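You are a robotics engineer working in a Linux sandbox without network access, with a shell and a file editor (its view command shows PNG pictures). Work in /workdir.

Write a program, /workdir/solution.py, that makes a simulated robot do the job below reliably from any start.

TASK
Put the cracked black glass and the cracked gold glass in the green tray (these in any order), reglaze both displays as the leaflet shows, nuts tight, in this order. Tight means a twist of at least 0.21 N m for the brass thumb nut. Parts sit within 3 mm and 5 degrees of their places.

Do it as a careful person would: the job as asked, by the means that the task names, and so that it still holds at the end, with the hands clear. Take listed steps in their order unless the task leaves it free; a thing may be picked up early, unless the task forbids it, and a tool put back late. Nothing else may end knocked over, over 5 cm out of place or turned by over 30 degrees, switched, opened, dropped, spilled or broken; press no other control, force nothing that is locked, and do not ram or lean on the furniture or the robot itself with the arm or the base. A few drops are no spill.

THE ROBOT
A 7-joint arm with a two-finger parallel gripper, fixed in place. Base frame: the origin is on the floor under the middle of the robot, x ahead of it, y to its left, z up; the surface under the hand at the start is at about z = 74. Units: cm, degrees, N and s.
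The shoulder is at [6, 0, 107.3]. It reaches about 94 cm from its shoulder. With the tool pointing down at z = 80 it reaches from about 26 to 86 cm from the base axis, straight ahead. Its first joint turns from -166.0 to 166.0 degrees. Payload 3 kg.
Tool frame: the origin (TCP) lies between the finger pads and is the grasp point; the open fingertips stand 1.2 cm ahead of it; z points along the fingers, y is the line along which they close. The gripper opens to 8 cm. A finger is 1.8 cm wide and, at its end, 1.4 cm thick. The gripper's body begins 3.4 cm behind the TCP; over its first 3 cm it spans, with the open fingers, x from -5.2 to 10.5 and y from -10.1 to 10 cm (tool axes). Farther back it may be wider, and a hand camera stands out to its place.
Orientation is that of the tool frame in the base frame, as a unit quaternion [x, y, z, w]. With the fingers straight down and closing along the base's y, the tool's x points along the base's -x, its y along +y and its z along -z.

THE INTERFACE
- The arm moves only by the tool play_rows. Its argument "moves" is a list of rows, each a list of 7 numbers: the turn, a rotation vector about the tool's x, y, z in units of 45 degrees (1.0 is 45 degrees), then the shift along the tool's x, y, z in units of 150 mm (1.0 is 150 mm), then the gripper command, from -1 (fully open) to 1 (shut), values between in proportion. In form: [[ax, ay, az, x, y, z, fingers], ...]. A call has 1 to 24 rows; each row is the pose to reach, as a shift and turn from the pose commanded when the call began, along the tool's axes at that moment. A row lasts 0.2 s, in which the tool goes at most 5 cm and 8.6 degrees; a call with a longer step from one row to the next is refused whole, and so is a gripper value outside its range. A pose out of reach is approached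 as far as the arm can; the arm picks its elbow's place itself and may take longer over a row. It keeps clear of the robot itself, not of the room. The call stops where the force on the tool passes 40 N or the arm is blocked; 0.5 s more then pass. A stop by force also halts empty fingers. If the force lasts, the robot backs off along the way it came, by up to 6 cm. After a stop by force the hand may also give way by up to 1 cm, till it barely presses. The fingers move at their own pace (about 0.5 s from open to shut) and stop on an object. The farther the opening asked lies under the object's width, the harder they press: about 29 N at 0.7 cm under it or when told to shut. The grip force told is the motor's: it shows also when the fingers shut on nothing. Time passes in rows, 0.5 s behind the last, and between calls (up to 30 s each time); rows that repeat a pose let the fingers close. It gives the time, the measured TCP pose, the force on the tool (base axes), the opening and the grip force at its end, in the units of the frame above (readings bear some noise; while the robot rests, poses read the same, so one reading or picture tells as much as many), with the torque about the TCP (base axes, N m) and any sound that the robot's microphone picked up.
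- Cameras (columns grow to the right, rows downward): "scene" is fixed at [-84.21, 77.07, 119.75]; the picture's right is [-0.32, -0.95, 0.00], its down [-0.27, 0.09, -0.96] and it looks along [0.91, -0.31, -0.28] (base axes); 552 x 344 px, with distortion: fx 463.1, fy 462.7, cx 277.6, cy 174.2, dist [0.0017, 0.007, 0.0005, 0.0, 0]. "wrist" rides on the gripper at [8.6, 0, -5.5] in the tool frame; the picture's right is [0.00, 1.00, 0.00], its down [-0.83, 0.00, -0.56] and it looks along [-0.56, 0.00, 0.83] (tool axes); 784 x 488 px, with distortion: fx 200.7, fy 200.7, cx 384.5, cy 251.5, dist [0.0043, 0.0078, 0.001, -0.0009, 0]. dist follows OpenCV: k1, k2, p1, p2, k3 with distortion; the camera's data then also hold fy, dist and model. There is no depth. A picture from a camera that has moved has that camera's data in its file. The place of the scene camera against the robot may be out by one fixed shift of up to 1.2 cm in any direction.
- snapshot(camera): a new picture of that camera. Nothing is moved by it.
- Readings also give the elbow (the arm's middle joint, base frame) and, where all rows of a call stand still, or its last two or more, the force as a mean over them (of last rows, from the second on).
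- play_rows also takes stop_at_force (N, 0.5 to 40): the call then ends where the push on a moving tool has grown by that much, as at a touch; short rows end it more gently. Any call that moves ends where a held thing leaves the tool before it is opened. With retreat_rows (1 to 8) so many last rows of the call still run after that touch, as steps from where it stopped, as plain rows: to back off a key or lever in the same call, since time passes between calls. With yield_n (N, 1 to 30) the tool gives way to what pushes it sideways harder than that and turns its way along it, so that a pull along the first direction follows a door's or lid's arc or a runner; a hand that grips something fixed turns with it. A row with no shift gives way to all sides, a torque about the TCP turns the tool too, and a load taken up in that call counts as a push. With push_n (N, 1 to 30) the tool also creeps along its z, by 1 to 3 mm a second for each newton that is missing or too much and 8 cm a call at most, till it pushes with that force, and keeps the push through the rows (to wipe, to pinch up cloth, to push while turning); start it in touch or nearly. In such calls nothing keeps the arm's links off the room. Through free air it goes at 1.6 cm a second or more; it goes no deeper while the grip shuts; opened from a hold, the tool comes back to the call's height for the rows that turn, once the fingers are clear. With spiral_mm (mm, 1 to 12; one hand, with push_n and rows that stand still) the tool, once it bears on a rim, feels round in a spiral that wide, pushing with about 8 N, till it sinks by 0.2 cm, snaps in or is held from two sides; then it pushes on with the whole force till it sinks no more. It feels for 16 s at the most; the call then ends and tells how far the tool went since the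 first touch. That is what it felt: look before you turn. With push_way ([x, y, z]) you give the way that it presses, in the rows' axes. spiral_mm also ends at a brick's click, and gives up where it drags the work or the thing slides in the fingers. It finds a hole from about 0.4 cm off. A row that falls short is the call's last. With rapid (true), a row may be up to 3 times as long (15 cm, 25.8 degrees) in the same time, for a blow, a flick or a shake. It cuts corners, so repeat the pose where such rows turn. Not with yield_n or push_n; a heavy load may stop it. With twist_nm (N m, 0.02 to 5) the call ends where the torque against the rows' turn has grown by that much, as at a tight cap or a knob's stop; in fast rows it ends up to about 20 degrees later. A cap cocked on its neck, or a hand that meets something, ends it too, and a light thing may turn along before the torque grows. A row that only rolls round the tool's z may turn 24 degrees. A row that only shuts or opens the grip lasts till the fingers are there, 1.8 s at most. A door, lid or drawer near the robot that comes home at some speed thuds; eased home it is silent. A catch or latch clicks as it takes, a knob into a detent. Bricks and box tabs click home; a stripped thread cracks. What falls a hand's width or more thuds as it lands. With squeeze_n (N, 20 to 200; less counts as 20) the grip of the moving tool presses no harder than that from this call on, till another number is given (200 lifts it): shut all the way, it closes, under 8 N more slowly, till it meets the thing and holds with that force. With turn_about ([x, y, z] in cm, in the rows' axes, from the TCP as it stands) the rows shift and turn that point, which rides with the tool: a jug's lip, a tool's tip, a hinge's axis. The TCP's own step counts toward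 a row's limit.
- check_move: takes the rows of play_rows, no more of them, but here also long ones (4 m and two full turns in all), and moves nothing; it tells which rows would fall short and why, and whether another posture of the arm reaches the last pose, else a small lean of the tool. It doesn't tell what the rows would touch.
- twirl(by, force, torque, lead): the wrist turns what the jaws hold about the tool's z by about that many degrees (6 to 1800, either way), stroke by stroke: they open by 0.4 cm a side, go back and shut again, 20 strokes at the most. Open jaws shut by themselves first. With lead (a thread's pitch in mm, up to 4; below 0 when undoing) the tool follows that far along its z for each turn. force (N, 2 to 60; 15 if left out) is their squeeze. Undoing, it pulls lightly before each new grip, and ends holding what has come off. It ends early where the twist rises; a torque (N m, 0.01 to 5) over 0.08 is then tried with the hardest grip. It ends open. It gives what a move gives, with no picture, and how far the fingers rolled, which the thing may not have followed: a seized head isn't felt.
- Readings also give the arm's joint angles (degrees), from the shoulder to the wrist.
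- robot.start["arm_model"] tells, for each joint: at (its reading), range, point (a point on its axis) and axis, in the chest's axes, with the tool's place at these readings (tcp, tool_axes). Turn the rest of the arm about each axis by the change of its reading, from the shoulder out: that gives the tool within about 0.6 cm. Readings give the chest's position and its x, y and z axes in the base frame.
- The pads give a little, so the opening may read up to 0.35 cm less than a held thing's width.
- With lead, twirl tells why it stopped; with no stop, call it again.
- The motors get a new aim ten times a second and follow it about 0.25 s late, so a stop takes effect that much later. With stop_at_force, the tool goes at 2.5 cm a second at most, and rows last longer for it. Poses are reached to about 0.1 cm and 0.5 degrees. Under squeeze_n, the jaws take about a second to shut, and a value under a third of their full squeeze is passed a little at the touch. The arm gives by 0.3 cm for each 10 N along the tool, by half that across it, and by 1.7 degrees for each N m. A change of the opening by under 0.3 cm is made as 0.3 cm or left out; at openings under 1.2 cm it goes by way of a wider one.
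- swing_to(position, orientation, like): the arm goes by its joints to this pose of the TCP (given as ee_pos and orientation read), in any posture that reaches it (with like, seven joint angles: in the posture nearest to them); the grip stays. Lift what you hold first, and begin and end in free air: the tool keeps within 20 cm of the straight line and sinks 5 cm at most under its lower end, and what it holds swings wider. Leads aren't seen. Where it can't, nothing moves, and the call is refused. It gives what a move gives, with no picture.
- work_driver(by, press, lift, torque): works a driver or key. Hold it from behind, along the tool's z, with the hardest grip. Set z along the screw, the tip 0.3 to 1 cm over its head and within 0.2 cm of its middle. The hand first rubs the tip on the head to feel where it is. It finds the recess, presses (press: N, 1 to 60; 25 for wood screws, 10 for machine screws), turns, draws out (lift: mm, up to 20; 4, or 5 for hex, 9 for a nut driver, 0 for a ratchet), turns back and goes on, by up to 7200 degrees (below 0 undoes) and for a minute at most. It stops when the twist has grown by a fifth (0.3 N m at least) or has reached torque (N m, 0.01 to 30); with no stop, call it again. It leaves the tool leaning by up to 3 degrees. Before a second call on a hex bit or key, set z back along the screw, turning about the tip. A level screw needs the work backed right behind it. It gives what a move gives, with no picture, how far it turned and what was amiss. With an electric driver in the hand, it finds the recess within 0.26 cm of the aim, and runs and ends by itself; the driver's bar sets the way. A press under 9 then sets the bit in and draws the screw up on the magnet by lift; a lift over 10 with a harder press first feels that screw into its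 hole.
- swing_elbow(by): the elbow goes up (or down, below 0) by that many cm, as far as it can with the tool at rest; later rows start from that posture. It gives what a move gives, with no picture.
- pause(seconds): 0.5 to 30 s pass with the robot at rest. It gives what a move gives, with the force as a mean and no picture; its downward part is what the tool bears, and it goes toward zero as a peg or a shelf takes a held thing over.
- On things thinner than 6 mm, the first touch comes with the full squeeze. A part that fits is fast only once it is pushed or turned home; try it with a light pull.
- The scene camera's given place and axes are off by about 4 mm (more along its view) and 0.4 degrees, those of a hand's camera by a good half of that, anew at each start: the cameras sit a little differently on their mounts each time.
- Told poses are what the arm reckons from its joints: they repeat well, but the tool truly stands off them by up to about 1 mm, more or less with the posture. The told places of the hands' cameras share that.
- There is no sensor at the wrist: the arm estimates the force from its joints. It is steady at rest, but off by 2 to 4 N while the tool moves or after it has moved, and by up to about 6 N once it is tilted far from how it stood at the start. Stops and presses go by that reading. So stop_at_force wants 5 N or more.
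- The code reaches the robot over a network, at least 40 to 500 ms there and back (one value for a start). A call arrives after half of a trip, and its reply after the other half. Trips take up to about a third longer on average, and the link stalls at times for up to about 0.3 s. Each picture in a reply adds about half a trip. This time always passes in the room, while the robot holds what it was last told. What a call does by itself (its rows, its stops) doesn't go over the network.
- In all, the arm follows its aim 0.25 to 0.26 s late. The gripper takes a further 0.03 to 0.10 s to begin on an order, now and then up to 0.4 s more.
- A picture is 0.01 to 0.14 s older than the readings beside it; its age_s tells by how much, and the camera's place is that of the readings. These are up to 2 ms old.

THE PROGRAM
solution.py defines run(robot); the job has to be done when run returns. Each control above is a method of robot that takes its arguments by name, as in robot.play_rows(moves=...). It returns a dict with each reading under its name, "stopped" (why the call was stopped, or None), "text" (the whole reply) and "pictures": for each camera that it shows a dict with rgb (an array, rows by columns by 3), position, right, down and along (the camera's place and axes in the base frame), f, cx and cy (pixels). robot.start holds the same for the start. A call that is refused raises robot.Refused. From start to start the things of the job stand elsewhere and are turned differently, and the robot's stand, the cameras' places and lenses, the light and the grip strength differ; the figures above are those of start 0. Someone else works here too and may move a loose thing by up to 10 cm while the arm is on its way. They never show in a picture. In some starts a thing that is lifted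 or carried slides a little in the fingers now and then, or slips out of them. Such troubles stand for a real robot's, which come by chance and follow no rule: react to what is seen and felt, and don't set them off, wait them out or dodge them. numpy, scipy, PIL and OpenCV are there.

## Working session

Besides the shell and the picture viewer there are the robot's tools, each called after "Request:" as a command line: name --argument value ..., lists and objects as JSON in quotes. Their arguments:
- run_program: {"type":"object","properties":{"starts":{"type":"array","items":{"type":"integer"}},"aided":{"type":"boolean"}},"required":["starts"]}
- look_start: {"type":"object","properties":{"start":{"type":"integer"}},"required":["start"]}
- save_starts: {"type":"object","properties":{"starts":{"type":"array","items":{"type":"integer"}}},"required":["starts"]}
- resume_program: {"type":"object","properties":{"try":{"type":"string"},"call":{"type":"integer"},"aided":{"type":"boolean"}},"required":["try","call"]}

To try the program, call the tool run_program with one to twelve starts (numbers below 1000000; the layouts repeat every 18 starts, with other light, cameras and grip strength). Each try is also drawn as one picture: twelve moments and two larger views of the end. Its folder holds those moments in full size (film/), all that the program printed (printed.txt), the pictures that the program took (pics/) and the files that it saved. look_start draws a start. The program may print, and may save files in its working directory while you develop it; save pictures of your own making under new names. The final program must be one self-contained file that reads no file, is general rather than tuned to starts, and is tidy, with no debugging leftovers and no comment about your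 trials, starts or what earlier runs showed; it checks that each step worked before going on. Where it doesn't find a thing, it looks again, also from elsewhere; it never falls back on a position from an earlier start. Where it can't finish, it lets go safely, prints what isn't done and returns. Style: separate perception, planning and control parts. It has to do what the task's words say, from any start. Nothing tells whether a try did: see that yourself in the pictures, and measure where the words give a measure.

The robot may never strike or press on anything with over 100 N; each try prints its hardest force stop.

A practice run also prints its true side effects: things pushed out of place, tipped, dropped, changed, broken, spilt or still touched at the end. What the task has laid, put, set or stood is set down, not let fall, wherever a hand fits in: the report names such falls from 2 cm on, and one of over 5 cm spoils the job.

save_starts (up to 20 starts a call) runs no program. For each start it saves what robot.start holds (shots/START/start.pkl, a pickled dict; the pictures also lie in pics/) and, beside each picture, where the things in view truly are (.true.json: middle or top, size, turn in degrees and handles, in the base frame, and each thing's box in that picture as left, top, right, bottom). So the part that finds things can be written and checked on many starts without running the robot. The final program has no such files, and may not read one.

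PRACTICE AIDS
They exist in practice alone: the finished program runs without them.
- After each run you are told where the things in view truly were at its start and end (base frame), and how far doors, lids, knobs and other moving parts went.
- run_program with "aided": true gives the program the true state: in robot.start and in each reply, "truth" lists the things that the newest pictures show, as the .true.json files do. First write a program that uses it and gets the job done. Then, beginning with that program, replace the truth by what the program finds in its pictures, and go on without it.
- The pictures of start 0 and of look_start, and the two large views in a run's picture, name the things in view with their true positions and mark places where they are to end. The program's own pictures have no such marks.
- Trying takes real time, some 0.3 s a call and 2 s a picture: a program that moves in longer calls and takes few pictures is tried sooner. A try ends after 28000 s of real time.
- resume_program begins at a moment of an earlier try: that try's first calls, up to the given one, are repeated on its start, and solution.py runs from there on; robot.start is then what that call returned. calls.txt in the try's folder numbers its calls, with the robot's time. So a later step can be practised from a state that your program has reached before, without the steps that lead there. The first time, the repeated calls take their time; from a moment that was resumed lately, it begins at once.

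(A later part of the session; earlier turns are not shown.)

```bash
cd /workdir && cat src/d_planning.py
```

```text
# ============================================================================
# Planning
# ============================================================================

POINTING_DOWN = motion([0, 0, 0, 0, 180, 0])
FINGERTIPS = 1.2                  # ahead of the TCP
WRIST_TURN = (-108.0, 203.0)      # the tool's heading, counted from the arm's own direction
WRIST_BEHIND, WRIST_ASIDE, WRIST_REACH = 20.7, 8.8, 71.2
HAND = np.vstack([grid((-3.3, 3.3), (-10.1, 10.1), -3.4, 1.5), grid((-5.2, 10.5), (-3, 3), -3.4, 1.5)])
ARM = np.vstack([HAND[HAND[:, 0] < -3] - [0, 0, depth] for depth in (1.5, 3, 5)]
                + [grid((-7, 7), (-7, 7), z, 3.5) for z in (-10, -18, -28)])
LEANS = (0, 6, 12, 18, 24, 30, -6, -12, -18)
RELEASE_GAP = 0.3                 # between each finger and a part that is let go
HIGHEST_RELEASE = 1.3             # over a seat, where the fingers cannot go lower
LONGEST_DRAG = 12
LEANING = 8                       # the tilt from which a part is taken to lean on something
FREE_BENCH = (-45, -18), (36, 30)                 # its corners in the mould's frame


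def tool_pose(x, y, z, heading, pitch=0.0, roll=0.0):
    """The tool pointing down, with its camera looking towards `heading`."""
    return pose(x, y, z, heading) @ motion([0, 0, 0, roll, pitch, 0]) @ POINTING_DOWN


def heading_of(tool):
    return yaw_of(tool @ POINTING_DOWN)


def at_height(frame, z):
    return raised(frame, z - frame[2, 3])


class Kinematics:
    """What the arm can reach, and the way between two poses that its wrist allows."""

    def __init__(self, start):
        self.shoulder = np.add(start["chest position"], start["arm_model"]["point"][0])

    def bearing(self, tool):
        wrist = tool[:3, 3] - WRIST_BEHIND * tool[:3, 2] - self.shoulder
        return np.degrees(np.arctan2(wrist[1], wrist[0]))

    def wrist_turn(self, tool, near=np.mean(WRIST_TURN)):
        return near + wrap(heading_of(tool) - self.bearing(tool) - near)

    def slack(self, tool):
        """How many cm the arm could stretch or fold farther; below 0 if a pose is out of reach."""
        to_flange = tool[:3, 3] - WRIST_BEHIND * tool[:3, 2] - self.shoulder
        axial = to_flange @ tool[:3, 2]
        radial = np.sqrt(to_flange @ to_flange - axial ** 2) - WRIST_ASIDE
        return min(WRIST_REACH - np.hypot(axial, radial), radial - 15)

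    def reaches(self, tool):
        return self.slack(tool) > 0 and WRIST_TURN[0] < self.wrist_turn(tool) < WRIST_TURN[1]

    def strain(self, tool):
        """A cost for a pose near the arm's limits; infinite if it, or the way down to it, is out of reach."""
        if not (self.reaches(tool) and self.reaches(raised(tool, 6))):
            return np.inf
        turn = self.wrist_turn(tool)
        return abs(turn - 20) / 60 + 0.5 * max(turn - 185, 0) + 8 * max(1.0 - self.slack(tool), 0)

    def path(self, start, wrist_turn, targets, stride):
        """Poses along straight lines through the targets, at most `stride` cm apart."""
        def numbers(tool, turn):
            lean = tool[:3, :3] @ tool_pose(0, 0, 0, heading_of(tool))[:3, :3].T
            return np.r_[tool[:3, 3], Rotation.from_matrix(lean).as_rotvec(degrees=True),
                         self.bearing(tool) + turn]

        wrist_turn = self.wrist_turn(start, wrist_turn)
        waypoints = [numbers(start, wrist_turn)]
        for target in targets:
            turn = self.wrist_turn(target, wrist_turn)
            if abs(turn - wrist_turn) > 20:
                turn = self.wrist_turn(target)
            wrist_turn, change = turn, numbers(target, turn) - waypoints[-1]
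            count = max(1, int(np.ceil(max(np.linalg.norm(change[:3]) / stride,
                                           np.hypot(np.linalg.norm(change[3:6]), change[6]) / 7.5))))
            strides = np.r_[0.35, 0.7, np.ones(count - 1), 0.7, 0.35] if count > 2 else np.ones(count)
            waypoints += list(waypoints[-1] + np.outer(np.cumsum(strides) / strides.sum(), change))
        return [motion(w[:6]) @ tool_pose(0, 0, 0, w[6]) for w in waypoints[1:]]


class Relief:
    """The top faces of all that the hand must not touch, over a level floor."""

    def __init__(self, bodies, floor):
        frames = np.array([place @ middle for place, faces in bodies for middle, _ in faces]).reshape(-1, 4, 4)
        frames[:, :3, 2] = (0, 0, 1)
        self.inverses = np.linalg.inv(frames)
        self.halves = np.array([halves for _, faces in bodies for _, halves in faces]).reshape(-1, 2)
        self.floor = floor

    def clearances(self, points, margin=0.0):
        """How far each point can sink before it meets a face that is widened by a margin."""
        local = self.inverses[:, :3, :3] @ points.T + self.inverses[:, :3, 3:]
        over = (abs(local[:, :2]) < self.halves[..., None] + margin).all(1)
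        return np.minimum(local[:, 2].min(0, where=over, initial=np.inf), points[:, 2] - self.floor)

    def room(self, points, margin=0.0):
        return self.clearances(points, margin).min(initial=np.inf)

    def emerged(self, kind, frame):
        """A tilted pose, raised by as much as its lower half dips into what lies under it."""
        points = transform(frame, kind.underside)
        room = self.clearances(points[points[:, 2] < frame[2, 3]])
        return raised(frame, -room.min(where=room > -0.35, initial=0.0))

    def bed(self, kind, frame):
        """The pose in which a part comes to rest on what lies under it."""
        room = self.clearances(transform(frame, kind.underside))
        under = room > -0.35
        if not under.any():
            return frame
        plane = np.c_[np.ones(under.sum()), kind.underside[under, :2]]
        sink, along_x, along_y = linprog([-1, 0, 0], plane, room[under], bounds=[(-9, 9), (-1, 1), (-1, 1)]).x
        return raised(frame, -sink) @ motion([0, 0, 0, *np.degrees([-along_y, along_x]), 0])

    def slide(self, kind, frame, way):
        """The poses of a part, cm by cm, as it is dragged till it is stopped; and whether it grazes anything."""
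        core = (abs(kind.underside[:, :2]) < np.array(kind.size[:2]) / 2 - 0.5).all(1)
        for _ in range(LONGEST_DRAG):
            points = transform(frame, kind.underside)
            free = self.clearances(points) > -0.15
            if any(self.room(points[free & core] + [*share * way, 0]) < -0.15 for share in (0.25, 0.5, 0.75, 1)):
                return
            frame = self.bed(kind, pose(*way) @ frame)
            yield frame, self.room(transform(frame, kind.underside), 0.25) < -0.35


def joined(first, second):
    """Whether two pedestals belong to one rest."""
    return any(apart(first @ pose(side * REST_PITCH), second) < 1.2 for side in (1, -1))


def way_out(mould, part):
    """The shift that draws a part on the bench clear of the mould, which stands on feet and may overhang it."""
    points = transform(np.linalg.solve(mould, part.pose), part.kind.underside)
    depths = np.array(MOULD.size[:2]) / 2 + 0.5 - abs(points[:, :2])
    under = (depths > 0).all(1) & (points[:, 2] < 0.6 - BASE_HEIGHT)
    if not under.any():
        return np.zeros(2)
    axis = depths[under].max(0).argmin()
    return mould[:2, axis] * np.copysign(max(depths[under, axis].max(), 0.3), points[under, axis].mean())


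def finger_points(narrowest, widest):
    """Points on the undersides of the fingers as they move between two openings."""
    back = widest / 2 + 1.4
    finger = np.vstack([grid((-0.9, 0.9), (narrowest / 2, back), FINGERTIPS, 0.45),
                        grid((-1.1, 1.1), (back, back + 1.5), -0.8, 0.6)])
    return np.vstack([finger, finger * [1, -1, 1]])


@dataclass(eq=False)
class Part:
    kind: Kind
    pose: np.ndarray
    hold: np.ndarray = None       # its pose in the tool's frame, while it is in the hand
    host: "Part" = None           # the tray or the mould, once it is in its place there
    handled: bool = False         # whether it has been in the hand
    misses: list = field(default_factory=list)    # tool poses at which it could not be taken
    drags: list = field(default_factory=list)     # directions in which it has been dragged

    def tool_for(self, goal, height=0.0):
        """The pose of the tool that holds it this high over a goal."""
        return raised(goal, height) @ np.linalg.inv(self.hold)


@dataclass
class Seat:
    """Where a part is to end, and how it gets there."""
    host: Part                    # the tray or the mould
    place: np.ndarray             # in the frame of the host
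    guided: float                 # the height over the seat from which guides surround it
    slack: tuple = (0.3, 0.27)    # how far its corners may end off: sideways and upwards
    studded: bool = False         # whether the way down over studs may have to be felt for
    walled: bool = False          # whether a part can be led in along a wall
    symmetry: float = 360.0       # the turn after which any part lies as well in it

    @property
    def pose(self):
        return self.host.pose @ self.place

    def poses(self, kind):
        return [self.pose @ pose(yaw=turn) for turn in np.arange(0, 360, min(kind.symmetry, self.symmetry))]

    def nearest(self, kind, frame):
        return min(self.poses(kind), key=lambda goal: kind.displacement(goal, frame))

    def holds(self, kind, frame, lift=0.0):
        """Whether a part at this pose is in the seat, or no more than `lift` over it."""
        goal = self.nearest(kind, frame)
        rise = kind.rise(goal, frame)
        return (not kind.righting and kind.displacement(goal, frame) < self.slack[0]
                and -0.6 < rise.min() and rise.max() < self.slack[1] + lift)


class TraySeat(Seat):
    def holds(self, kind, frame, lift=0.0):
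        """Whether a part lies anywhere inside the tray."""
        corners = transform(np.linalg.solve(self.host.pose, frame), kind.corners)
        return (abs(corners) < (TRAY.size[0] / 2, TRAY.size[1] / 2, 2.0 + lift)).all()


@dataclass
class Grasp:
    tool: np.ndarray              # in the part's frame
    opening: float                # of the fingers on their way down
    roll: float                   # by which the fingers will turn the part as they shut
    cost: float


@dataclass
class Stroke:
    """The fingertips move a part sideways, to bring it where it can be taken."""
    tool: np.ndarray              # as they begin
    opening: float
    shift: np.ndarray
    bearing: bool = True          # whether they bear on its top; if not, they push its end


class Planner:
    """Chooses how the hand goes about a part, given what lies round it."""

    def __init__(self, relief, mould, kinematics):
        self.relief, self.mould, self.kinematics = relief, mould, kinematics

    def awkwardness(self, tool):
        """A cost for a hand that is near the arm's limits, or far out from where the bench is known to be free."""
        distance = np.linalg.norm(transform(tool, HAND) - self.mould[:3, 3], axis=1).max()
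        return self.kinematics.strain(tool) + 0.5 * max(distance - 30, 0)

    def shortfall(self, tool, span, gap, clearance):
        """How far the tool has to stay over a pose for open fingers to keep clear, and what that costs."""
        hand = self.relief.room(transform(tool, HAND), 0.8) - 0.5
        fingers = [self.relief.room(transform(tool, finger_points(span + 2 * margin, span + 2 * gap)), margin)
                   for margin in (0.08, 0.4)]
        needed, wanted = (max(0.0, clearance - min(room, hand)) for room in fingers)
        return needed, 10 * needed + 8 * min(wanted - needed, 1.0)

    def release(self, kind, tool):
        """How far over a pose the tool lets go, and what that costs."""
        height, cost = self.shortfall(tool, kind.grip.span, RELEASE_GAP, 0.1)
        return height, cost + self.kinematics.strain(tool) if height < HIGHEST_RELEASE else np.inf

    def goal(self, part, goals):
        """Of equally good poses for a part in the hand, the one that the arm suits best, or None."""
        costs = [self.release(part.kind, part.tool_for(goal))[1] for goal in goals]
        return goals[np.argmin(costs)] if np.isfinite(min(costs)) else None

    def grasp(self, part, goals, least=np.inf):
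        """The best way, under a cost of `least`, to hold a part both where it lies and at a goal; or None.

        The fingers go as deep as there is room for, so that a part may slide in them and still be held.
        For a thin part they bear lightly on what it lies on.
        """
        kind, best = part.kind, None
        grip, thickness = kind.grip, kind.size[2]
        clearance = min(0.15, thickness - 0.4)
        for roll, lean, offset, heading in product(grip.rolls, LEANS, grip.offsets, grip.headings):
            cost = (1.5 if lean < 0 else 1.0) * abs(lean) + 1.5 * abs(roll) + 0.5 * offset ** 2 - 0.4 * offset
            if cost >= least:
                continue
            tool = (part.pose @ pose(yaw=heading) @ tool_pose(offset, 0, grip.tips, 0, lean)
                    @ motion([0, 0, 0, roll, 0, 0]) @ pose(z=-FINGERTIPS))
            cost += self.awkwardness(tool)
            cost += 10 * sum(np.linalg.norm(step_between(miss, tool)) < 4 for miss in part.misses)
            if cost >= least:
                continue
            leaning, rolling = abs(np.sin(np.radians([lean, roll])))
            span = grip.span + thickness * rolling
            options = [(*self.shortfall(tool, span, gap, clearance), gap) for gap in (0.7, 0.45, 0.25)]
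            rise, crowding, gap = min(options, key=lambda option: option[1] - 5 * option[2])
            if grip.tips + rise - clearance - 0.9 * leaning + span / 2 * rolling > 0.65 * thickness:
                continue
            cost += crowding + 5 * (0.7 - gap)
            held, squared = np.linalg.solve(part.pose, raised(tool, rise)), 0 if kind.flat else roll
            if cost < least:
                cost += min((self.release(kind, goal @ held @ motion([0, 0, 0, -squared, 0, 0]))[1]
                             for goal in goals), default=np.inf)
            if cost < least:
                best, least = Grasp(held, span + 2 * gap, squared, cost), cost
        return best

    def shift(self, part, goals):
        """The stroke that frees a part, or None. One that is wedged would jam if the fingers bore on it."""
        across, along = part.kind.ranges
        sides = (transform(part.pose, grid((x, x), along, 0, 0.5)) for x in across)
        wedged = tilt_of(part.pose) > LEANING and all(self.relief.room(side, 0.5) < 0 for side in sides)
        plans = (self.push, self.drag) if wedged else (self.drag, self.push)
        return next(filter(None, (plan(part, goals) for plan in plans)), None)

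    def push(self, part, goals):
        """The stroke that pushes a part by one end till the other can be taken, or else far along; or None."""
        kind, best, least = part.kind, None, np.inf
        for turn, length in product((0, 180), (1.5, 2.5, 3.5, 4.5, 6)):
            frame = part.pose @ pose(yaw=turn)
            way, end = levelled(frame)[:2, 1], kind.size[1] / 2
            if self.relief.room(transform(frame, grid((-2, 2), (end, end + length + 0.5), 0, 0.5))) < -0.3:
                continue
            moved = pose(*length * way) @ part.pose
            grasp = self.grasp(Part(kind, moved), goals)
            backwards = sum(way @ tried < -0.8 for tried in part.drags)
            outlay = grasp.cost + length if grasp else 200 - 10 * length + 30 * backwards + 10 * self.overhang(moved)
            for spot, (side, reach) in product((0, 0.7, -0.7, 1.4, -1.4, 2.1, -2.1), ((90, 0.9), (0, 1.4), (180, 1.4))):
                tool = tool_pose(*transform(frame, (spot, -end - reach - 0.5, 0)), yaw_of(frame) + side)
                tools = [pose(*way * s, FINGERTIPS - 0.5) @ tool for s in np.linspace(0, length + 0.5, 8)]
                cost = outlay + 3 * abs(spot) + self.awkwardness(tools[0])
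                if cost < least and self.clear(tools, 0):
                    best, least = Stroke(tools[0], 0, way * (length + 0.5), bearing=False), cost
        return best

    def drag(self, part, goals):
        """The stroke that drags a part to where it lies flat and is easy to take, or None."""
        kind, best, least = part.kind, None, 140.0
        for way in map(unit, yaw_of(part.pose) + np.arange(0, 360, 22.5)):
            outlay = 12 * sum(way @ tried > 0.8 for tried in part.drags) - 20 * way @ part.pose[:2, 2]
            frames, costs = [part.pose], [np.inf]
            for frame, grazes in self.relief.slide(kind, part.pose, way):
                frames.append(frame)
                outlay += 1.5 + 5 * grazes
                if outlay >= least or self.overhang(frame) > self.overhang(part.pose):
                    break
                grasp = tilt_of(frame) < 3 and self.grasp(Part(kind, frame), goals, least - outlay)
                costs.append(grasp.cost if grasp else np.inf)
                total = outlay + min(max(costs[-margin:]) + 12 * (3 - margin) for margin in (1, 2, 3))
                if total < least:
                    strokes = (self.stroke(kind, frames, lead * way) for lead in (0, 2, 3.5, 4.5))
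                    stroke = next(filter(None, strokes), None)
                    if stroke is None:
                        break
                    best, least = stroke, total
        return best

    def overhang(self, frame):
        """How far a pose lies outside the stretch of bench that is known to be free."""
        place = np.linalg.solve(self.mould, frame)[:2, 3]
        return abs(place - place.clip(*FREE_BENCH)).max()

    def stroke(self, kind, frames, lead):
        """How the hand follows a part through some poses, bearing on it so far from its middle; or None."""
        opening, slope, spot = max(kind.grip.span / 2 - 0.7, 0), frames[0][:2, 2], lead @ frames[0][:2, :2]
        if (abs(spot) > np.maximum(np.array(kind.size[:2]) / 2 - 1, 0.3)).any():
            return None
        tops = [transform(frame, (*spot, kind.size[2])) for frame in frames]
        ways = [[tool_pose(x, y, z + FINGERTIPS, heading) for x, y, z in tops] for heading in range(0, 360, 15)]
        costs = [max(map(self.awkwardness, (tools[0], tools[-1]))) + 20 * abs(slope @ tools[0][:2, 1])
                 + sum(self.shortfall(tool, opening, 0, 0)[1] for tool in tools) if self.clear(tools, opening)
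                 else np.inf for tools in ways]
        tools = ways[np.argmin(costs)]
        return Stroke(tools[0], opening, tops[-1][:2] - tops[0][:2]) if np.isfinite(min(costs)) else None

    def clear(self, tools, opening):
        return all(self.shortfall(tool, opening, 0, 0)[0] == 0 for tool in tools)

    def perches(self, kind, pedestals):
        """The best few poses on some pedestals in which a part can be turned upright."""
        def cost(perch):
            tools = [raised(tool, height) for turn in turns_at(kind, perch) for tool in turn for height in (0, 1)]
            outwards = wrap(heading_of(tools[0]) - self.kinematics.bearing(tools[0])) if tools else 0
            if (not kind.righting.outwards[0] < outwards < kind.righting.outwards[1]
                    or self.relief.room(transform(perch, kind.underside)) < -0.1
                    or not all(map(self.kinematics.reaches, tools))
                    or any(self.relief.room(transform(tool, ARM), 0.3) < 0 for tool in tools)
                    or any(self.shortfall(tool, kind.righting.span, 0.5, 0)[0] > 0 for tool in tools)):
                return np.inf
            grips = [perch @ tool_pose(0, 0, kind.grip.tips + FINGERTIPS, kind.grip.headings[0] + turn)
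                     for turn in (0, 180)]
            release = min(self.release(kind, tool)[1] + self.awkwardness(tool) for tool in grips)
            return release + abs(abs(outwards) - 80) / 20

        perches = [top @ pose(yaw=yaw) @ kind.righting.perch for top in pedestals for yaw in range(0, 360, 15)]
        costs = [cost(perch) for perch in perches]
        return [perches[k] for k in np.argsort(costs)[:3] if np.isfinite(costs[k])]


def turns_at(kind, perch):
    """The poses of the tool in each of the turns that bring a perched part upright."""
    place = perch @ np.linalg.inv(kind.righting.perch)
    return [[place @ tool_pose(x, 0, z, 0, lean) @ pose(z=-FINGERTIPS - 0.05) for x, z, lean in turn]
            for turn in kind.righting.turns]


def slanted_way(kind, goal, rim, end):
    """Poses that dip one end of a flat part into its pocket, push it to the wall and level the part."""
    pivot = pose(0, end * kind.size[1] / 2)
    return [goal @ pose(0, end * y, rim + z) @ pivot @ motion([0, 0, 0, -end * slant, 0, 0]) @ np.linalg.inv(pivot)
            for y, z, slant in ((-0.2, 0.3, 3), (-0.2, -0.3, 3), (0.13, -0.3, 3), (0.13, -0.3, 0))]


def nudge(caught):
    """How far to aim off a seat, in its axes, after a part was caught at these poses against it."""
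    pattern = [(0, 0), (0, 0), (1, 0), (-1, 0), (0, 0), (0, 1), (0, -1), (1, 1), (-1, -1)]
    downhill = sum(p[:2, 2] / np.linalg.norm(p[:2, 2]) for p in caught if tilt_of(p) > 1.2)
    return 0.06 * (np.clip(downhill, -2, 2) + np.array(pattern[len(caught) % len(pattern)]))


def pocket(near_bar, far_bar, x, z):
    """The middle of the pocket between two guide bars that face each other."""
    near, far = transform(near_bar, (x, 0.2, 0)), transform(far_bar, (-x, 0.2, 0))
    along = far - near
    return pose(*(near + far)[:2] / 2, z, np.degrees(np.arctan2(-along[0], along[1])))
```

```bash
cd /workdir && sed -n 200,690p src/e_control.py
```

```text
    def planner(self, without=None):
        return Planner(self.relief(without), self.mould, self.arm.kinematics)

    @property
    def load(self):
        """The part in the hand, or None."""
        return next((part for part in self.parts if part.hold is not None), None)

    def go_to(self, target):
        """Bring the tool to a pose, over all that lies on the way, and no higher than that takes."""
        arm, load = self.arm, self.load
        riders = [finger_points(*sorted([arm.opening, arm.asked_opening])), HAND + [0, 0, 0.5]]
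        if load:
            riders.append(transform(load.hold, grid(*load.kind.ranges, -0.6, 1.5)))
        relief, riders = self.relief(floor=TALLEST_PART), np.vstack(riders)
        route = [arm.tool, *arm.route(at_height(target, arm.tool[2, 3]), stride=1.5)]
        room = min(relief.room(transform(tool, riders), 1.0) for tool in route)
        return arm.travel(target, arm.tool[2, 3] - room + (0.6 if load else 1.5), 3.0 if load else 4.5)

    def look(self):
        """A picture in which what the hand holds, and what the pedestals hide, is disregarded."""
        picture, load = self.arm.look(), self.load
        for top in self.pedestals:
            picture.cover(transform(top, PEDESTAL.corners), 1, top[2, 3] - 1.2)
        if load:
            picture.cover(transform(self.arm.tool @ load.hold, load.kind.corners))
        return picture

    def view(self, tool):
        """A picture from a pose, or as near to it as the arm reaches."""
        inwards = (self.arm.kinematics.shoulder - tool[:3, 3]) * [1, 1, 0]
        for share in np.arange(0, 0.4, 0.03):
            nearer = pose(*share * inwards) @ tool
            if self.arm.kinematics.reaches(nearer):
                self.go_to(nearer)
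                break
        return self.look()

    def views_of(self, place, stands=((-4, 90), (4, 90))):
        """Pictures of a place and what is round it, each from so far to its side and with such a heading."""
        x, y, _ = np.linalg.solve(self.mould, place)[:3, 3]
        return [self.view(self.mould @ tool_pose(np.clip(x, -45, 28) + side, np.clip(y + 1, -19, 14), 13, heading))
                for side, heading in stands]

    def survey(self, views):
        return [self.view(self.mould @ tool_pose(*view)) for view in views]

    def under(self, place):
        """The spot of the bench under a pose."""
        return self.surface @ pose(*np.linalg.solve(self.mould, place)[:2, 3])

    def find_mould(self):
        """Find the mould and calibrate the wrist camera on it."""
        for picture in self.distant_pictures():
            score, guess = search(EMPTY_MOULD, [picture], pose(30, 0, BENCH_HEIGHT + BASE_HEIGHT),
                                  (55, 80), count=1, scale=2.0)[0]
            if score < 0.3:
                continue
            self.fixture.pose = guess
            self.arm.move(at_height(self.arm.tool, max(self.arm.tool[2, 3], guess[2, 3] + 24)))
            sightings = detect(EMPTY_MOULD, [self.view(guess @ tool_pose(0, 3, 22, 90))], guess, (10, 10),
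                               (0, -3, 3), (1, 1, 1, 0.01, 0.01, 3))
            if not sightings or sightings[0].merit < 0.4:
                continue
            self.fixture.pose = levelled(sightings[0].pose)
            sighting = calibrate(self.arm.calibration, self.survey(self.CALIBRATION_VIEWS), self.mould)
            if sighting.support > 0.6:
                self.fixture.pose = sighting.pose
                return
        raise Unfinished("the bonding mould was not found")

    def distant_pictures(self):
        yield self.arm.look()
        yield Picture(self.arm.robot.start["pictures"]["scene"], Calibration())
        for bearing in (30, -30, 80, -80):
            self.arm.travel(pose(yaw=bearing) @ tool_pose(42, 0, BENCH_HEIGHT + 34, 0), BENCH_HEIGHT + 34)
            yield self.arm.look()

    def take_stock(self):
        pictures = self.survey(self.SURVEYS[0])
        matches = search(LEAFLET, pictures, self.surface @ pose(-15, 25), (70, 12),
                         turns=np.arange(-21, 22, 1.5), count=6, scale=2.0)
        for score, leaflet in matches:
            if score > 0.25 and all(apart(leaflet, other) > 36 for other in self.leaflets):
                self.leaflets.append(fit(LEAFLET, leaflet, pictures, (0.01, 0.5, 0.01, 0.01, 0.01, 2)).pose)
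        for kind in self.LOOSE_KINDS:
            sightings = detect(kind, pictures, self.surface, self.EXTENT, (kind.height,), FLAT)
            for sighting in self.unexplained(sightings, pictures, CONVINCING)[:kind.count]:
                self.enter(kind, sighting.pose, pictures)

    def enter(self, kind, frame, pictures):
        """Add a part to the stock, and with it what it is supplied on; a ribbon shows which way round."""
        part = Part(kind, frame)
        self.parts.append(part)
        supplied = at_height(levelled(frame), self.surface[2, 3] + kind.height)
        if abs(kind.rise(frame, supplied)).max() < 0.6:
            part.pose = supplied
            if kind in (GOLD_GLASS, BLACK_GLASS):
                part.pose = max(supplied, supplied @ pose(yaw=180),
                                key=lambda glass: judge(DISPLAY, glass @ DISPLAY_UNDER_GLASS, pictures).merit)
                self.enter(DISPLAY, part.pose @ DISPLAY_UNDER_GLASS, pictures)
            elif kind.height:
                self.pedestals.append(supplied)
        return part

    def unexplained(self, sightings, pictures, least_merit, sought=None):
        """The sightings that lie in free space and that no known part accounts for; the best first."""
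        def buried(sighting):
            bodies = [(leaflet, LEAFLET.faces) for leaflet in self.leaflets]
            bodies += [(self.mould, MOULD.faces[:1])] if sighting.kind.grip else []
            return Relief(bodies, self.surface[2, 3]).room(transform(sighting.pose, sighting.kind.corners), -0.7) < -1

        def accounts_for(part, sighting):
            size = np.array(sighting.kind.size[:2])
            reach = 0.6 * (size if part.kind.name == sighting.kind.name else size.min())
            return (sighting.kind.grip and np.hypot(*np.linalg.solve(sighting.pose, part.pose)[:2, 3] / reach) < 1
                    and fit(part.kind, part.pose, pictures, FLAT, WIDELY).merit > sighting.merit - 0.1)

        known = [part for part in self.parts if part.kind.grip and part is not sought and part.hold is None]
        clear = [s for s in sightings if s.merit > least_merit * (1.25 if s.kind in (TEETH_UP, TEETH_DOWN) else 1.0)]
        return [s for s in sorted(clear, key=lambda s: -s.merit)
                if not buried(s) and not any(accounts_for(part, s) for part in known)]

    def recognise(self, kind, pictures, area, extent, least_merit, sought):
        """Sightings of a part, however it may lie."""
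        sightings = detect(kind, pictures, area, extent, (kind.height,), FLAT)
        for posture in POSTURES.get(kind.name, [kind]) if kind.grip else ():
            sightings += detect(posture, pictures, area, extent, range(5), FALLEN, posture.tumbles)
        return self.unexplained(sightings, pictures, least_merit, sought)

    def searches(self, near):
        """Pictures, with the area that they cover: round the pose `near` first, then all over the bench."""
        if near is not None:
            yield self.views_of(near), self.under(near), (15, 15)
        for views in self.SURVEYS:
            yield self.survey(views), self.surface, self.EXTENT

    def close_looks(self, kind, near, sought):
        """Look at the likely places of a part one by one, from three sides; yields the sightings at each."""
        examined = []
        for pictures, area, extent in self.searches(near):
            hints = self.recognise(kind, pictures, area, extent, 0.6 * CONVINCING, sought)
            for hint in islice((h for h in hints if all(apart(h.pose, place) > 2 for place in examined)), 3):
                examined.append(hint.pose)
                close = self.views_of(hint.pose, ((0, 150), (0, 90), (0, 30)))
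                yield self.recognise(kind, close, self.under(hint.pose), (4, 4), CONVINCING, sought)

    def look_for(self, kind, near=None, sought=None):
        """The best sighting of a part. A display that was in the hand may show its other face."""
        kinds = [kind, OTHER_FACE[kind]] if kind in OTHER_FACE and sought and sought.handled else [kind]
        sightings = []
        for seen in (seen for each in kinds for seen in self.close_looks(each, near, sought)):
            sightings += seen
            if any(sighting.merit > CERTAIN for sighting in seen):
                break
        if not sightings:
            raise Unfinished(f"the {kind.name} was not found")
        return max(sightings, key=lambda s: s.merit)

    def find(self, kind, near):
        """The waiting part of a kind that lies nearest to a pose."""
        waiting = [part for part in self.parts if part.kind is kind and not part.host]
        if waiting:
            return min(waiting, key=lambda part: apart(part.pose, near))
        sighting = self.look_for(kind)
        return self.enter(sighting.kind, sighting.pose, sighting.pictures)

    def find_again(self, part, host):
        """Find a part that has fallen or been moved. A bar that seems to have swapped its ends has rolled over."""
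        for each in dict.fromkeys([host, self.fixture]):
            self.locate(each)
        sighting = self.look_for(part.kind, part.pose, part)
        swapped = part.handled and part.kind in END_FOR_END and sighting.pose[:2, 0] @ part.pose[:2, 0] < 0
        part.kind = END_FOR_END[sighting.kind] if swapped else sighting.kind
        if part.kind.name == NEW_GLASS.name:
            part.kind = FLIPPED_GLASS if part.handled and sighting.lacks(KEY_MARKS) else NEW_GLASS
        part.pose = sighting.pose @ pose(yaw=180 * swapped)
        part.pose = self.settled(part)[0]

    def settled(self, part):
        """A part's pose, level on what is under it if it lies about so; and how far that may be off."""
        relief = self.relief(part)
        if tilt_of(part.pose) > LEANING:
            return relief.emerged(part.kind, part.pose), ANYHOW
        bed = relief.bed(part.kind, part.pose)
        flat = tilt_of(bed) < 1 and abs(part.kind.rise(part.pose, bed)).max() < 0.35
        return (bed, FLAT) if flat else (part.pose, ANYHOW)

    def refresh(self, part, pictures):
        """Correct the pose of a part that is in view; returns by how much, or None if it is not there."""
        guess, spread = self.settled(part)
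        kinds = POSTURES[NUT.name] if part.kind.name == NUT.name else [part.kind]
        sighting = max((fit(kind, guess, pictures, spread, WIDELY) for kind in kinds),
                       key=lambda s: s.merit + 0.05 * (s.kind is part.kind))
        if sighting.merit < 0.8 * CONVINCING:
            return None
        before, part.kind, part.pose = part.pose, sighting.kind, sighting.pose
        if tilt_of(part.pose) > LEANING:
            part.pose = self.settled(part)[0]
        return np.linalg.norm(step_between(before, part.pose)[:3])

    def review_rest(self, near):
        """Measure anew a rest by a pose, on the bare pedestal that shows best; rests stand loose."""
        close = [top for top in self.pedestals if apart(top, near) < 10]
        pictures = self.views_of(near) if close else []
        found = [(sighting, top) for top in close for sighting in detect(PEDESTAL, pictures, top, (3, 3), (0,), FLAT)]
        sighting, top = max(found, key=lambda pair: pair[0].merit, default=(None, None))
        if sighting and sighting.merit > CERTAIN:
            seen = np.linalg.solve(top, sighting.pose)
            change = top @ pose(*seen[:2, 3], yaw=wrap(yaw_of(seen), 180)) @ np.linalg.inv(top)
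            self.pedestals = [change @ each if each is top or joined(top, each) else each for each in self.pedestals]

    def has_moved(self, host, picture):
        """Whether a picture tells against where the tray or the mould is thought to stand."""
        sighting = fit(host.kind, host.pose, [picture], FLAT, WIDELY)
        return sighting.support < 0.17 or host.kind.displacement(host.pose, sighting.pose) > 0.5

    def locate(self, host):
        """Measure anew where the tray or the mould stands; what lies in it goes along."""
        guess = host.pose
        for _ in range(2):
            sighting = fit(host.kind, guess, self.views_of(guess), FLAT, WIDELY)
            if sighting.merit > 0.9 * CONVINCING:
                guess = sighting.pose
                break
            guess = self.look_for(host.kind, guess).pose
        if host.kind.displacement(host.pose, guess) > 0.1:
            change = at_height(levelled(guess), host.pose[2, 3]) @ np.linalg.inv(host.pose)
            for part in [host] + [part for part in self.parts if part.host is host]:
                part.pose = change @ part.pose


class Handler:
    """Picks parts up and sets them down, looking before and after each move that counts."""

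    def __init__(self, arm, bench):
        self.arm, self.bench = arm, bench
        self.taken_at = None      # the pose of the part in the hand, and the tool's, as it was taken

    def transfer(self, part, seat):
        """Bring a part to its seat, from wherever it lies or falls."""
        bench = self.bench
        for attempt in range(12):
            if (not part.kind.righting and self.pick(part, seat.poses(part.kind))
                    and self.place(part, seat) and self.check(part, seat)):
                break
            self.put_back()
            bench.find_again(part, seat.host)
            if not seat.holds(part.kind, part.pose):
                self.make_ready(part, seat)
            elif attempt or not bench.planner(part).grasp(part, seat.poses(part.kind)):
                break
        else:
            raise Unfinished(f"the {part.kind.name} could not be brought into its place")
        part.host = seat.host
        return part

    def make_ready(self, part, seat):
        """Shift or turn a stray part till it lies so that it can be taken."""
        for _ in range(6):
            planner, kind = self.bench.planner(part), part.kind
            goals = planner.perches(kind, self.bench.pedestals) if kind.righting else seat.poses(kind)
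            if planner.grasp(part, goals) is None or len(part.misses) > 2:
                stroke = planner.shift(part, goals)
                if stroke is None:
                    return
                self.shove(part, stroke)
            elif not kind.righting:
                return
            elif self.pick(part, goals):
                self.turn_over(part, goals)
            self.put_back()
            self.bench.find_again(part, seat.host)

    def shove(self, part, stroke):
        """Drag or push a part, if it is seen in its place from over it, or has been found there once more."""
        arm, bench = self.arm, self.bench
        again = any(apart(miss, stroke.tool) < 1.5 for miss in part.misses)
        part.misses.append(stroke.tool)
        arm.asked_opening = stroke.opening
        if bench.go_to(raised(stroke.tool, 4)):
            return
        change = 0.0 if again else bench.refresh(part, [arm.look()])
        if change is not None and change < 0.7 and not arm.move(raised(stroke.tool, 2.0), stride=1.0):
            if stroke.bearing:
                arm.lower(raised(stroke.tool, -0.5), force=5, stride=0.12)
                arm.rub(stroke.shift)
            elif not arm.lower(stroke.tool):
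                arm.lower(pose(*stroke.shift) @ stroke.tool, force=10)
            part.pose = pose(*stroke.shift) @ part.pose
            part.drags.append(stroke.shift / np.linalg.norm(stroke.shift))
            part.misses.clear()
        arm.lift(4)
        bench.review_rest(part.pose)

    def turn_over(self, part, perches):
        """Set the part in the hand on a pedestal and roll it upright there."""
        arm, bench, kind = self.arm, self.bench, part.kind
        perch = bench.planner().goal(part, perches) if self.measure_hold(part) else None
        if perch is None or not self.set_down(part, part.tool_for(perch, self.drop(part, perch))):
            return
        if not kind.righting.turns or bench.refresh(part, [arm.look()]) is None or part.kind is not kind:
            return
        span, turns = kind.righting.span, turns_at(kind, at_height(levelled(part.pose), perch[2, 3]))
        arm.asked_opening = span + 1.0
        bench.go_to(raised(turns[0][0], 2.5))
        for start, *way, end in turns:
            if not (arm.move(raised(start, 0.3), stride=1.0) or arm.settle(raised(start, 0.3)) or arm.lower(start)):
                arm.set_opening(span - 0.8)
                gripped = abs(arm.opening - span) < 0.45
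                if gripped and not arm.move(raised(start, 0.8), *way, raised(end, 0.8), stride=1.0):
                    arm.lower(end, stride=0.12)
            arm.set_opening(span + 1.0)
        arm.move(raised(arm.tool, 4), tool_pose(*raised(arm.tool, 7)[:3, 3], heading_of(arm.tool)))
        part.kind = OTHER_FACE.get(kind, kind)

    def pick(self, part, goals):
        """Take a part so that it can be set down at one of the goals; returns whether it is in the hand."""
        arm, bench, grip = self.arm, self.bench, part.kind.grip
        grasp, picture = self.approach(part, goals)
        if grasp is None:
            return False
        tool = part.pose @ grasp.tool
        over = raised(tool, 0.5 + part.kind.size[2] - min(grip.tips, 0))
        if not (arm.lower(over, force=10, stride=0.4) or arm.settle(over)):
            arm.lower(tool, force=10, stride=0.14)
        change = bench.refresh(part, [picture, arm.look()])
        part.misses.append(tool)
        if change is None or change > 0.35 or arm.tool[2, 3] > tool[2, 3] + 0.45:
            arm.lift(4)
            return False
        arm.set_opening(grip.span - 0.8)
        if abs(arm.opening - grip.span) > 0.45:
            self.let_go(part)
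            return False
        self.taken_at, part.handled = (part.pose, arm.tool), True
        contact = arm.tool @ pose(z=0.8)
        part.hold = pose(z=0.8) @ motion([0, 0, 0, grasp.roll, 0, 0]) @ np.linalg.solve(contact, part.pose)
        part.hold[1, 3] = 0.0
        clear = pose(*way_out(bench.mould, part)) @ arm.tool
        if apart(clear, arm.tool):
            arm.move(raised(clear, 0.1), stride=0.5)
        arm.lift(1)
        if self.holds(part):
            part.misses.clear()
        return part.hold is not None

    def approach(self, part, goals):
        """Bring the open fingers over a part; returns the grasp and the picture that confirms it."""
        arm, bench, kind = self.arm, self.bench, part.kind
        for _ in range(4):
            grasp = bench.planner(part).grasp(part, goals)
            if grasp is None:
                break
            arm.asked_opening = grasp.opening
            if bench.go_to(raised(part.pose @ grasp.tool, 3.5 - min(kind.grip.tips, 0))):
                part.misses.append(part.pose @ grasp.tool)
                break
            picture = arm.look()
            change = bench.refresh(part, [picture])
            if change is None or part.kind is not kind:
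                break
            if change < 0.3:
                return grasp, picture
        return None, None

    def holds(self, part):
        """Whether the part is still between the fingers; if not, it is taken to lie under them."""
        if part.hold is not None:
            part.pose = self.arm.tool @ part.hold
            if self.arm.opening < part.kind.grip.span - 0.5:
                print(f"The {part.kind.name} has slipped from the fingers.")
                part.hold = None
        return part.hold is not None

    def measure_hold(self, part):
        """See how the part sits in the fingers now; returns whether it still does."""
        if not self.holds(part):
            return False
        tool = self.arm.tool
        contact = pose(*transform(tool, (0, 0, 0.4)), heading_of(tool))
        sighting = track(part.kind, part.pose, [self.arm.look()], contact)
        if sighting.merit > 0.6 * CONVINCING:
            part.hold, part.pose = np.linalg.solve(tool, sighting.pose), sighting.pose
        return True

    def carry(self, part, seat):
        """Bring the part in the hand over its seat; returns the pose it is to take there, or None."""
        bench = self.bench
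        for located in (False, True):
            goal = bench.planner().goal(part, seat.poses(part.kind))
            if goal is None:
                return None
            bench.go_to(part.tool_for(goal, seat.guided + 2.0))
            if not self.measure_hold(part):
                return None
            if located or not bench.has_moved(seat.host, bench.look()):
                return goal
            bench.locate(seat.host)

    def place(self, part, seat):
        """Bring the part in the hand into its seat and let go of it; returns whether that was done."""
        arm = self.arm
        goal = self.carry(part, seat)
        if goal is None:
            return False
        caught = []
        for _ in range(12):
            aim = goal @ pose(*nudge(caught))
            if not self.hover(part, aim, max(seat.guided, self.drop(part, aim)) + 0.3):
                return False
            drop = self.drop(part, aim)
            if drop > HIGHEST_RELEASE:
                return False
            if caught and seat.walled and drop < seat.guided - 0.3:
                self.lead_in(part, aim, seat.guided)
            arm.lower(part.tool_for(aim, drop))
            if seat.studded and self.holds(part) and part.pose[2, 3] > aim[2, 3] + drop + 0.25:
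                arm.feel_way_down()
            if not self.measure_hold(part):
                return False
            if not seat.holds(part.kind, part.pose, drop + 0.06):
                caught.append(np.linalg.solve(goal, part.pose))
            elif drop < seat.guided or part.kind.displacement(goal, part.pose) < 0.3 * seat.slack[0]:
                self.let_go(part)
                return True
            arm.lift(max(goal[2, 3] + seat.guided + 0.6 - part.pose[2, 3], 0.6))
        return False

    def drop(self, part, goal):
        """How far over its goal the part is when the fingers can go no lower."""
        return self.bench.planner().release(part.kind, part.tool_for(goal))[0]

    def hover(self, part, goal, height):
        """Hold the part exactly over a pose, by what the camera sees of it."""
        self.arm.move(part.tool_for(goal, height), stride=1.0)
        for _ in range(3):
            if not self.measure_hold(part):
                return False
            target = part.tool_for(goal, height)
            correction = np.linalg.norm(step_between(self.arm.tool, target)[:3])
            self.arm.settle(target)
            if correction < 0.2:
                break
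        return self.holds(part)

    def lead_in(self, part, goal, rim):
        """Bring a flat part into a tight pocket, the end nearer to the fingers first."""
        end = np.copysign(1, np.linalg.inv(part.hold)[1, 3])
        over, dipped, pushed, level = map(part.tool_for, slanted_way(part.kind, goal, rim, end))
        if not (self.arm.move(over, stride=1.0) or self.arm.lower(dipped)):
            self.arm.move(pushed, level, stride=0.25)

    def let_go(self, part):
        self.arm.set_opening(max(self.arm.opening, part.kind.grip.span + 2 * RELEASE_GAP))
        part.hold = None
        clear = self.arm.tool @ pose(z=-2)
        self.arm.move(clear, raised(clear, 2), stride=1.0)

    def set_down(self, part, tool):
        """Let go of the part in the hand at a pose of the tool; returns whether it got that far."""
        self.bench.go_to(raised(tool, 2.5))
        if not self.holds(part):
            return False
        self.arm.lower(tool, stride=0.14)
        self.holds(part)
        self.let_go(part)
        return True

    def put_back(self):
        """Set what is in the hand down where it was taken from."""
        part = self.bench.load
        if part and self.holds(part):
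            origin, tool = self.taken_at
            shift = origin[:2, 3] - (tool @ part.hold)[:2, 3]
            self.set_down(part, pose(*shift) @ tool)

    def check(self, part, seat):
        """Whether a part that was let go lies in its seat."""
        arm, bench = self.arm, self.bench
        pictures, aside = [arm.look()], raised(arm.tool @ motion([1.5, 2.0, 0, 0, 0, 0]), 3)
        if bench.has_moved(seat.host, pictures[0]):
            bench.locate(seat.host)
        for last in (False, True):
            sighting = fit(part.kind, at_height(part.pose, seat.pose[2, 3]), pictures, ANYHOW)
            if sighting.merit > 0.8 * CONVINCING and seat.holds(part.kind, sighting.pose):
                part.pose = sighting.pose
                return True
            if not last:
                pictures.append(bench.view(aside))
        return False
```

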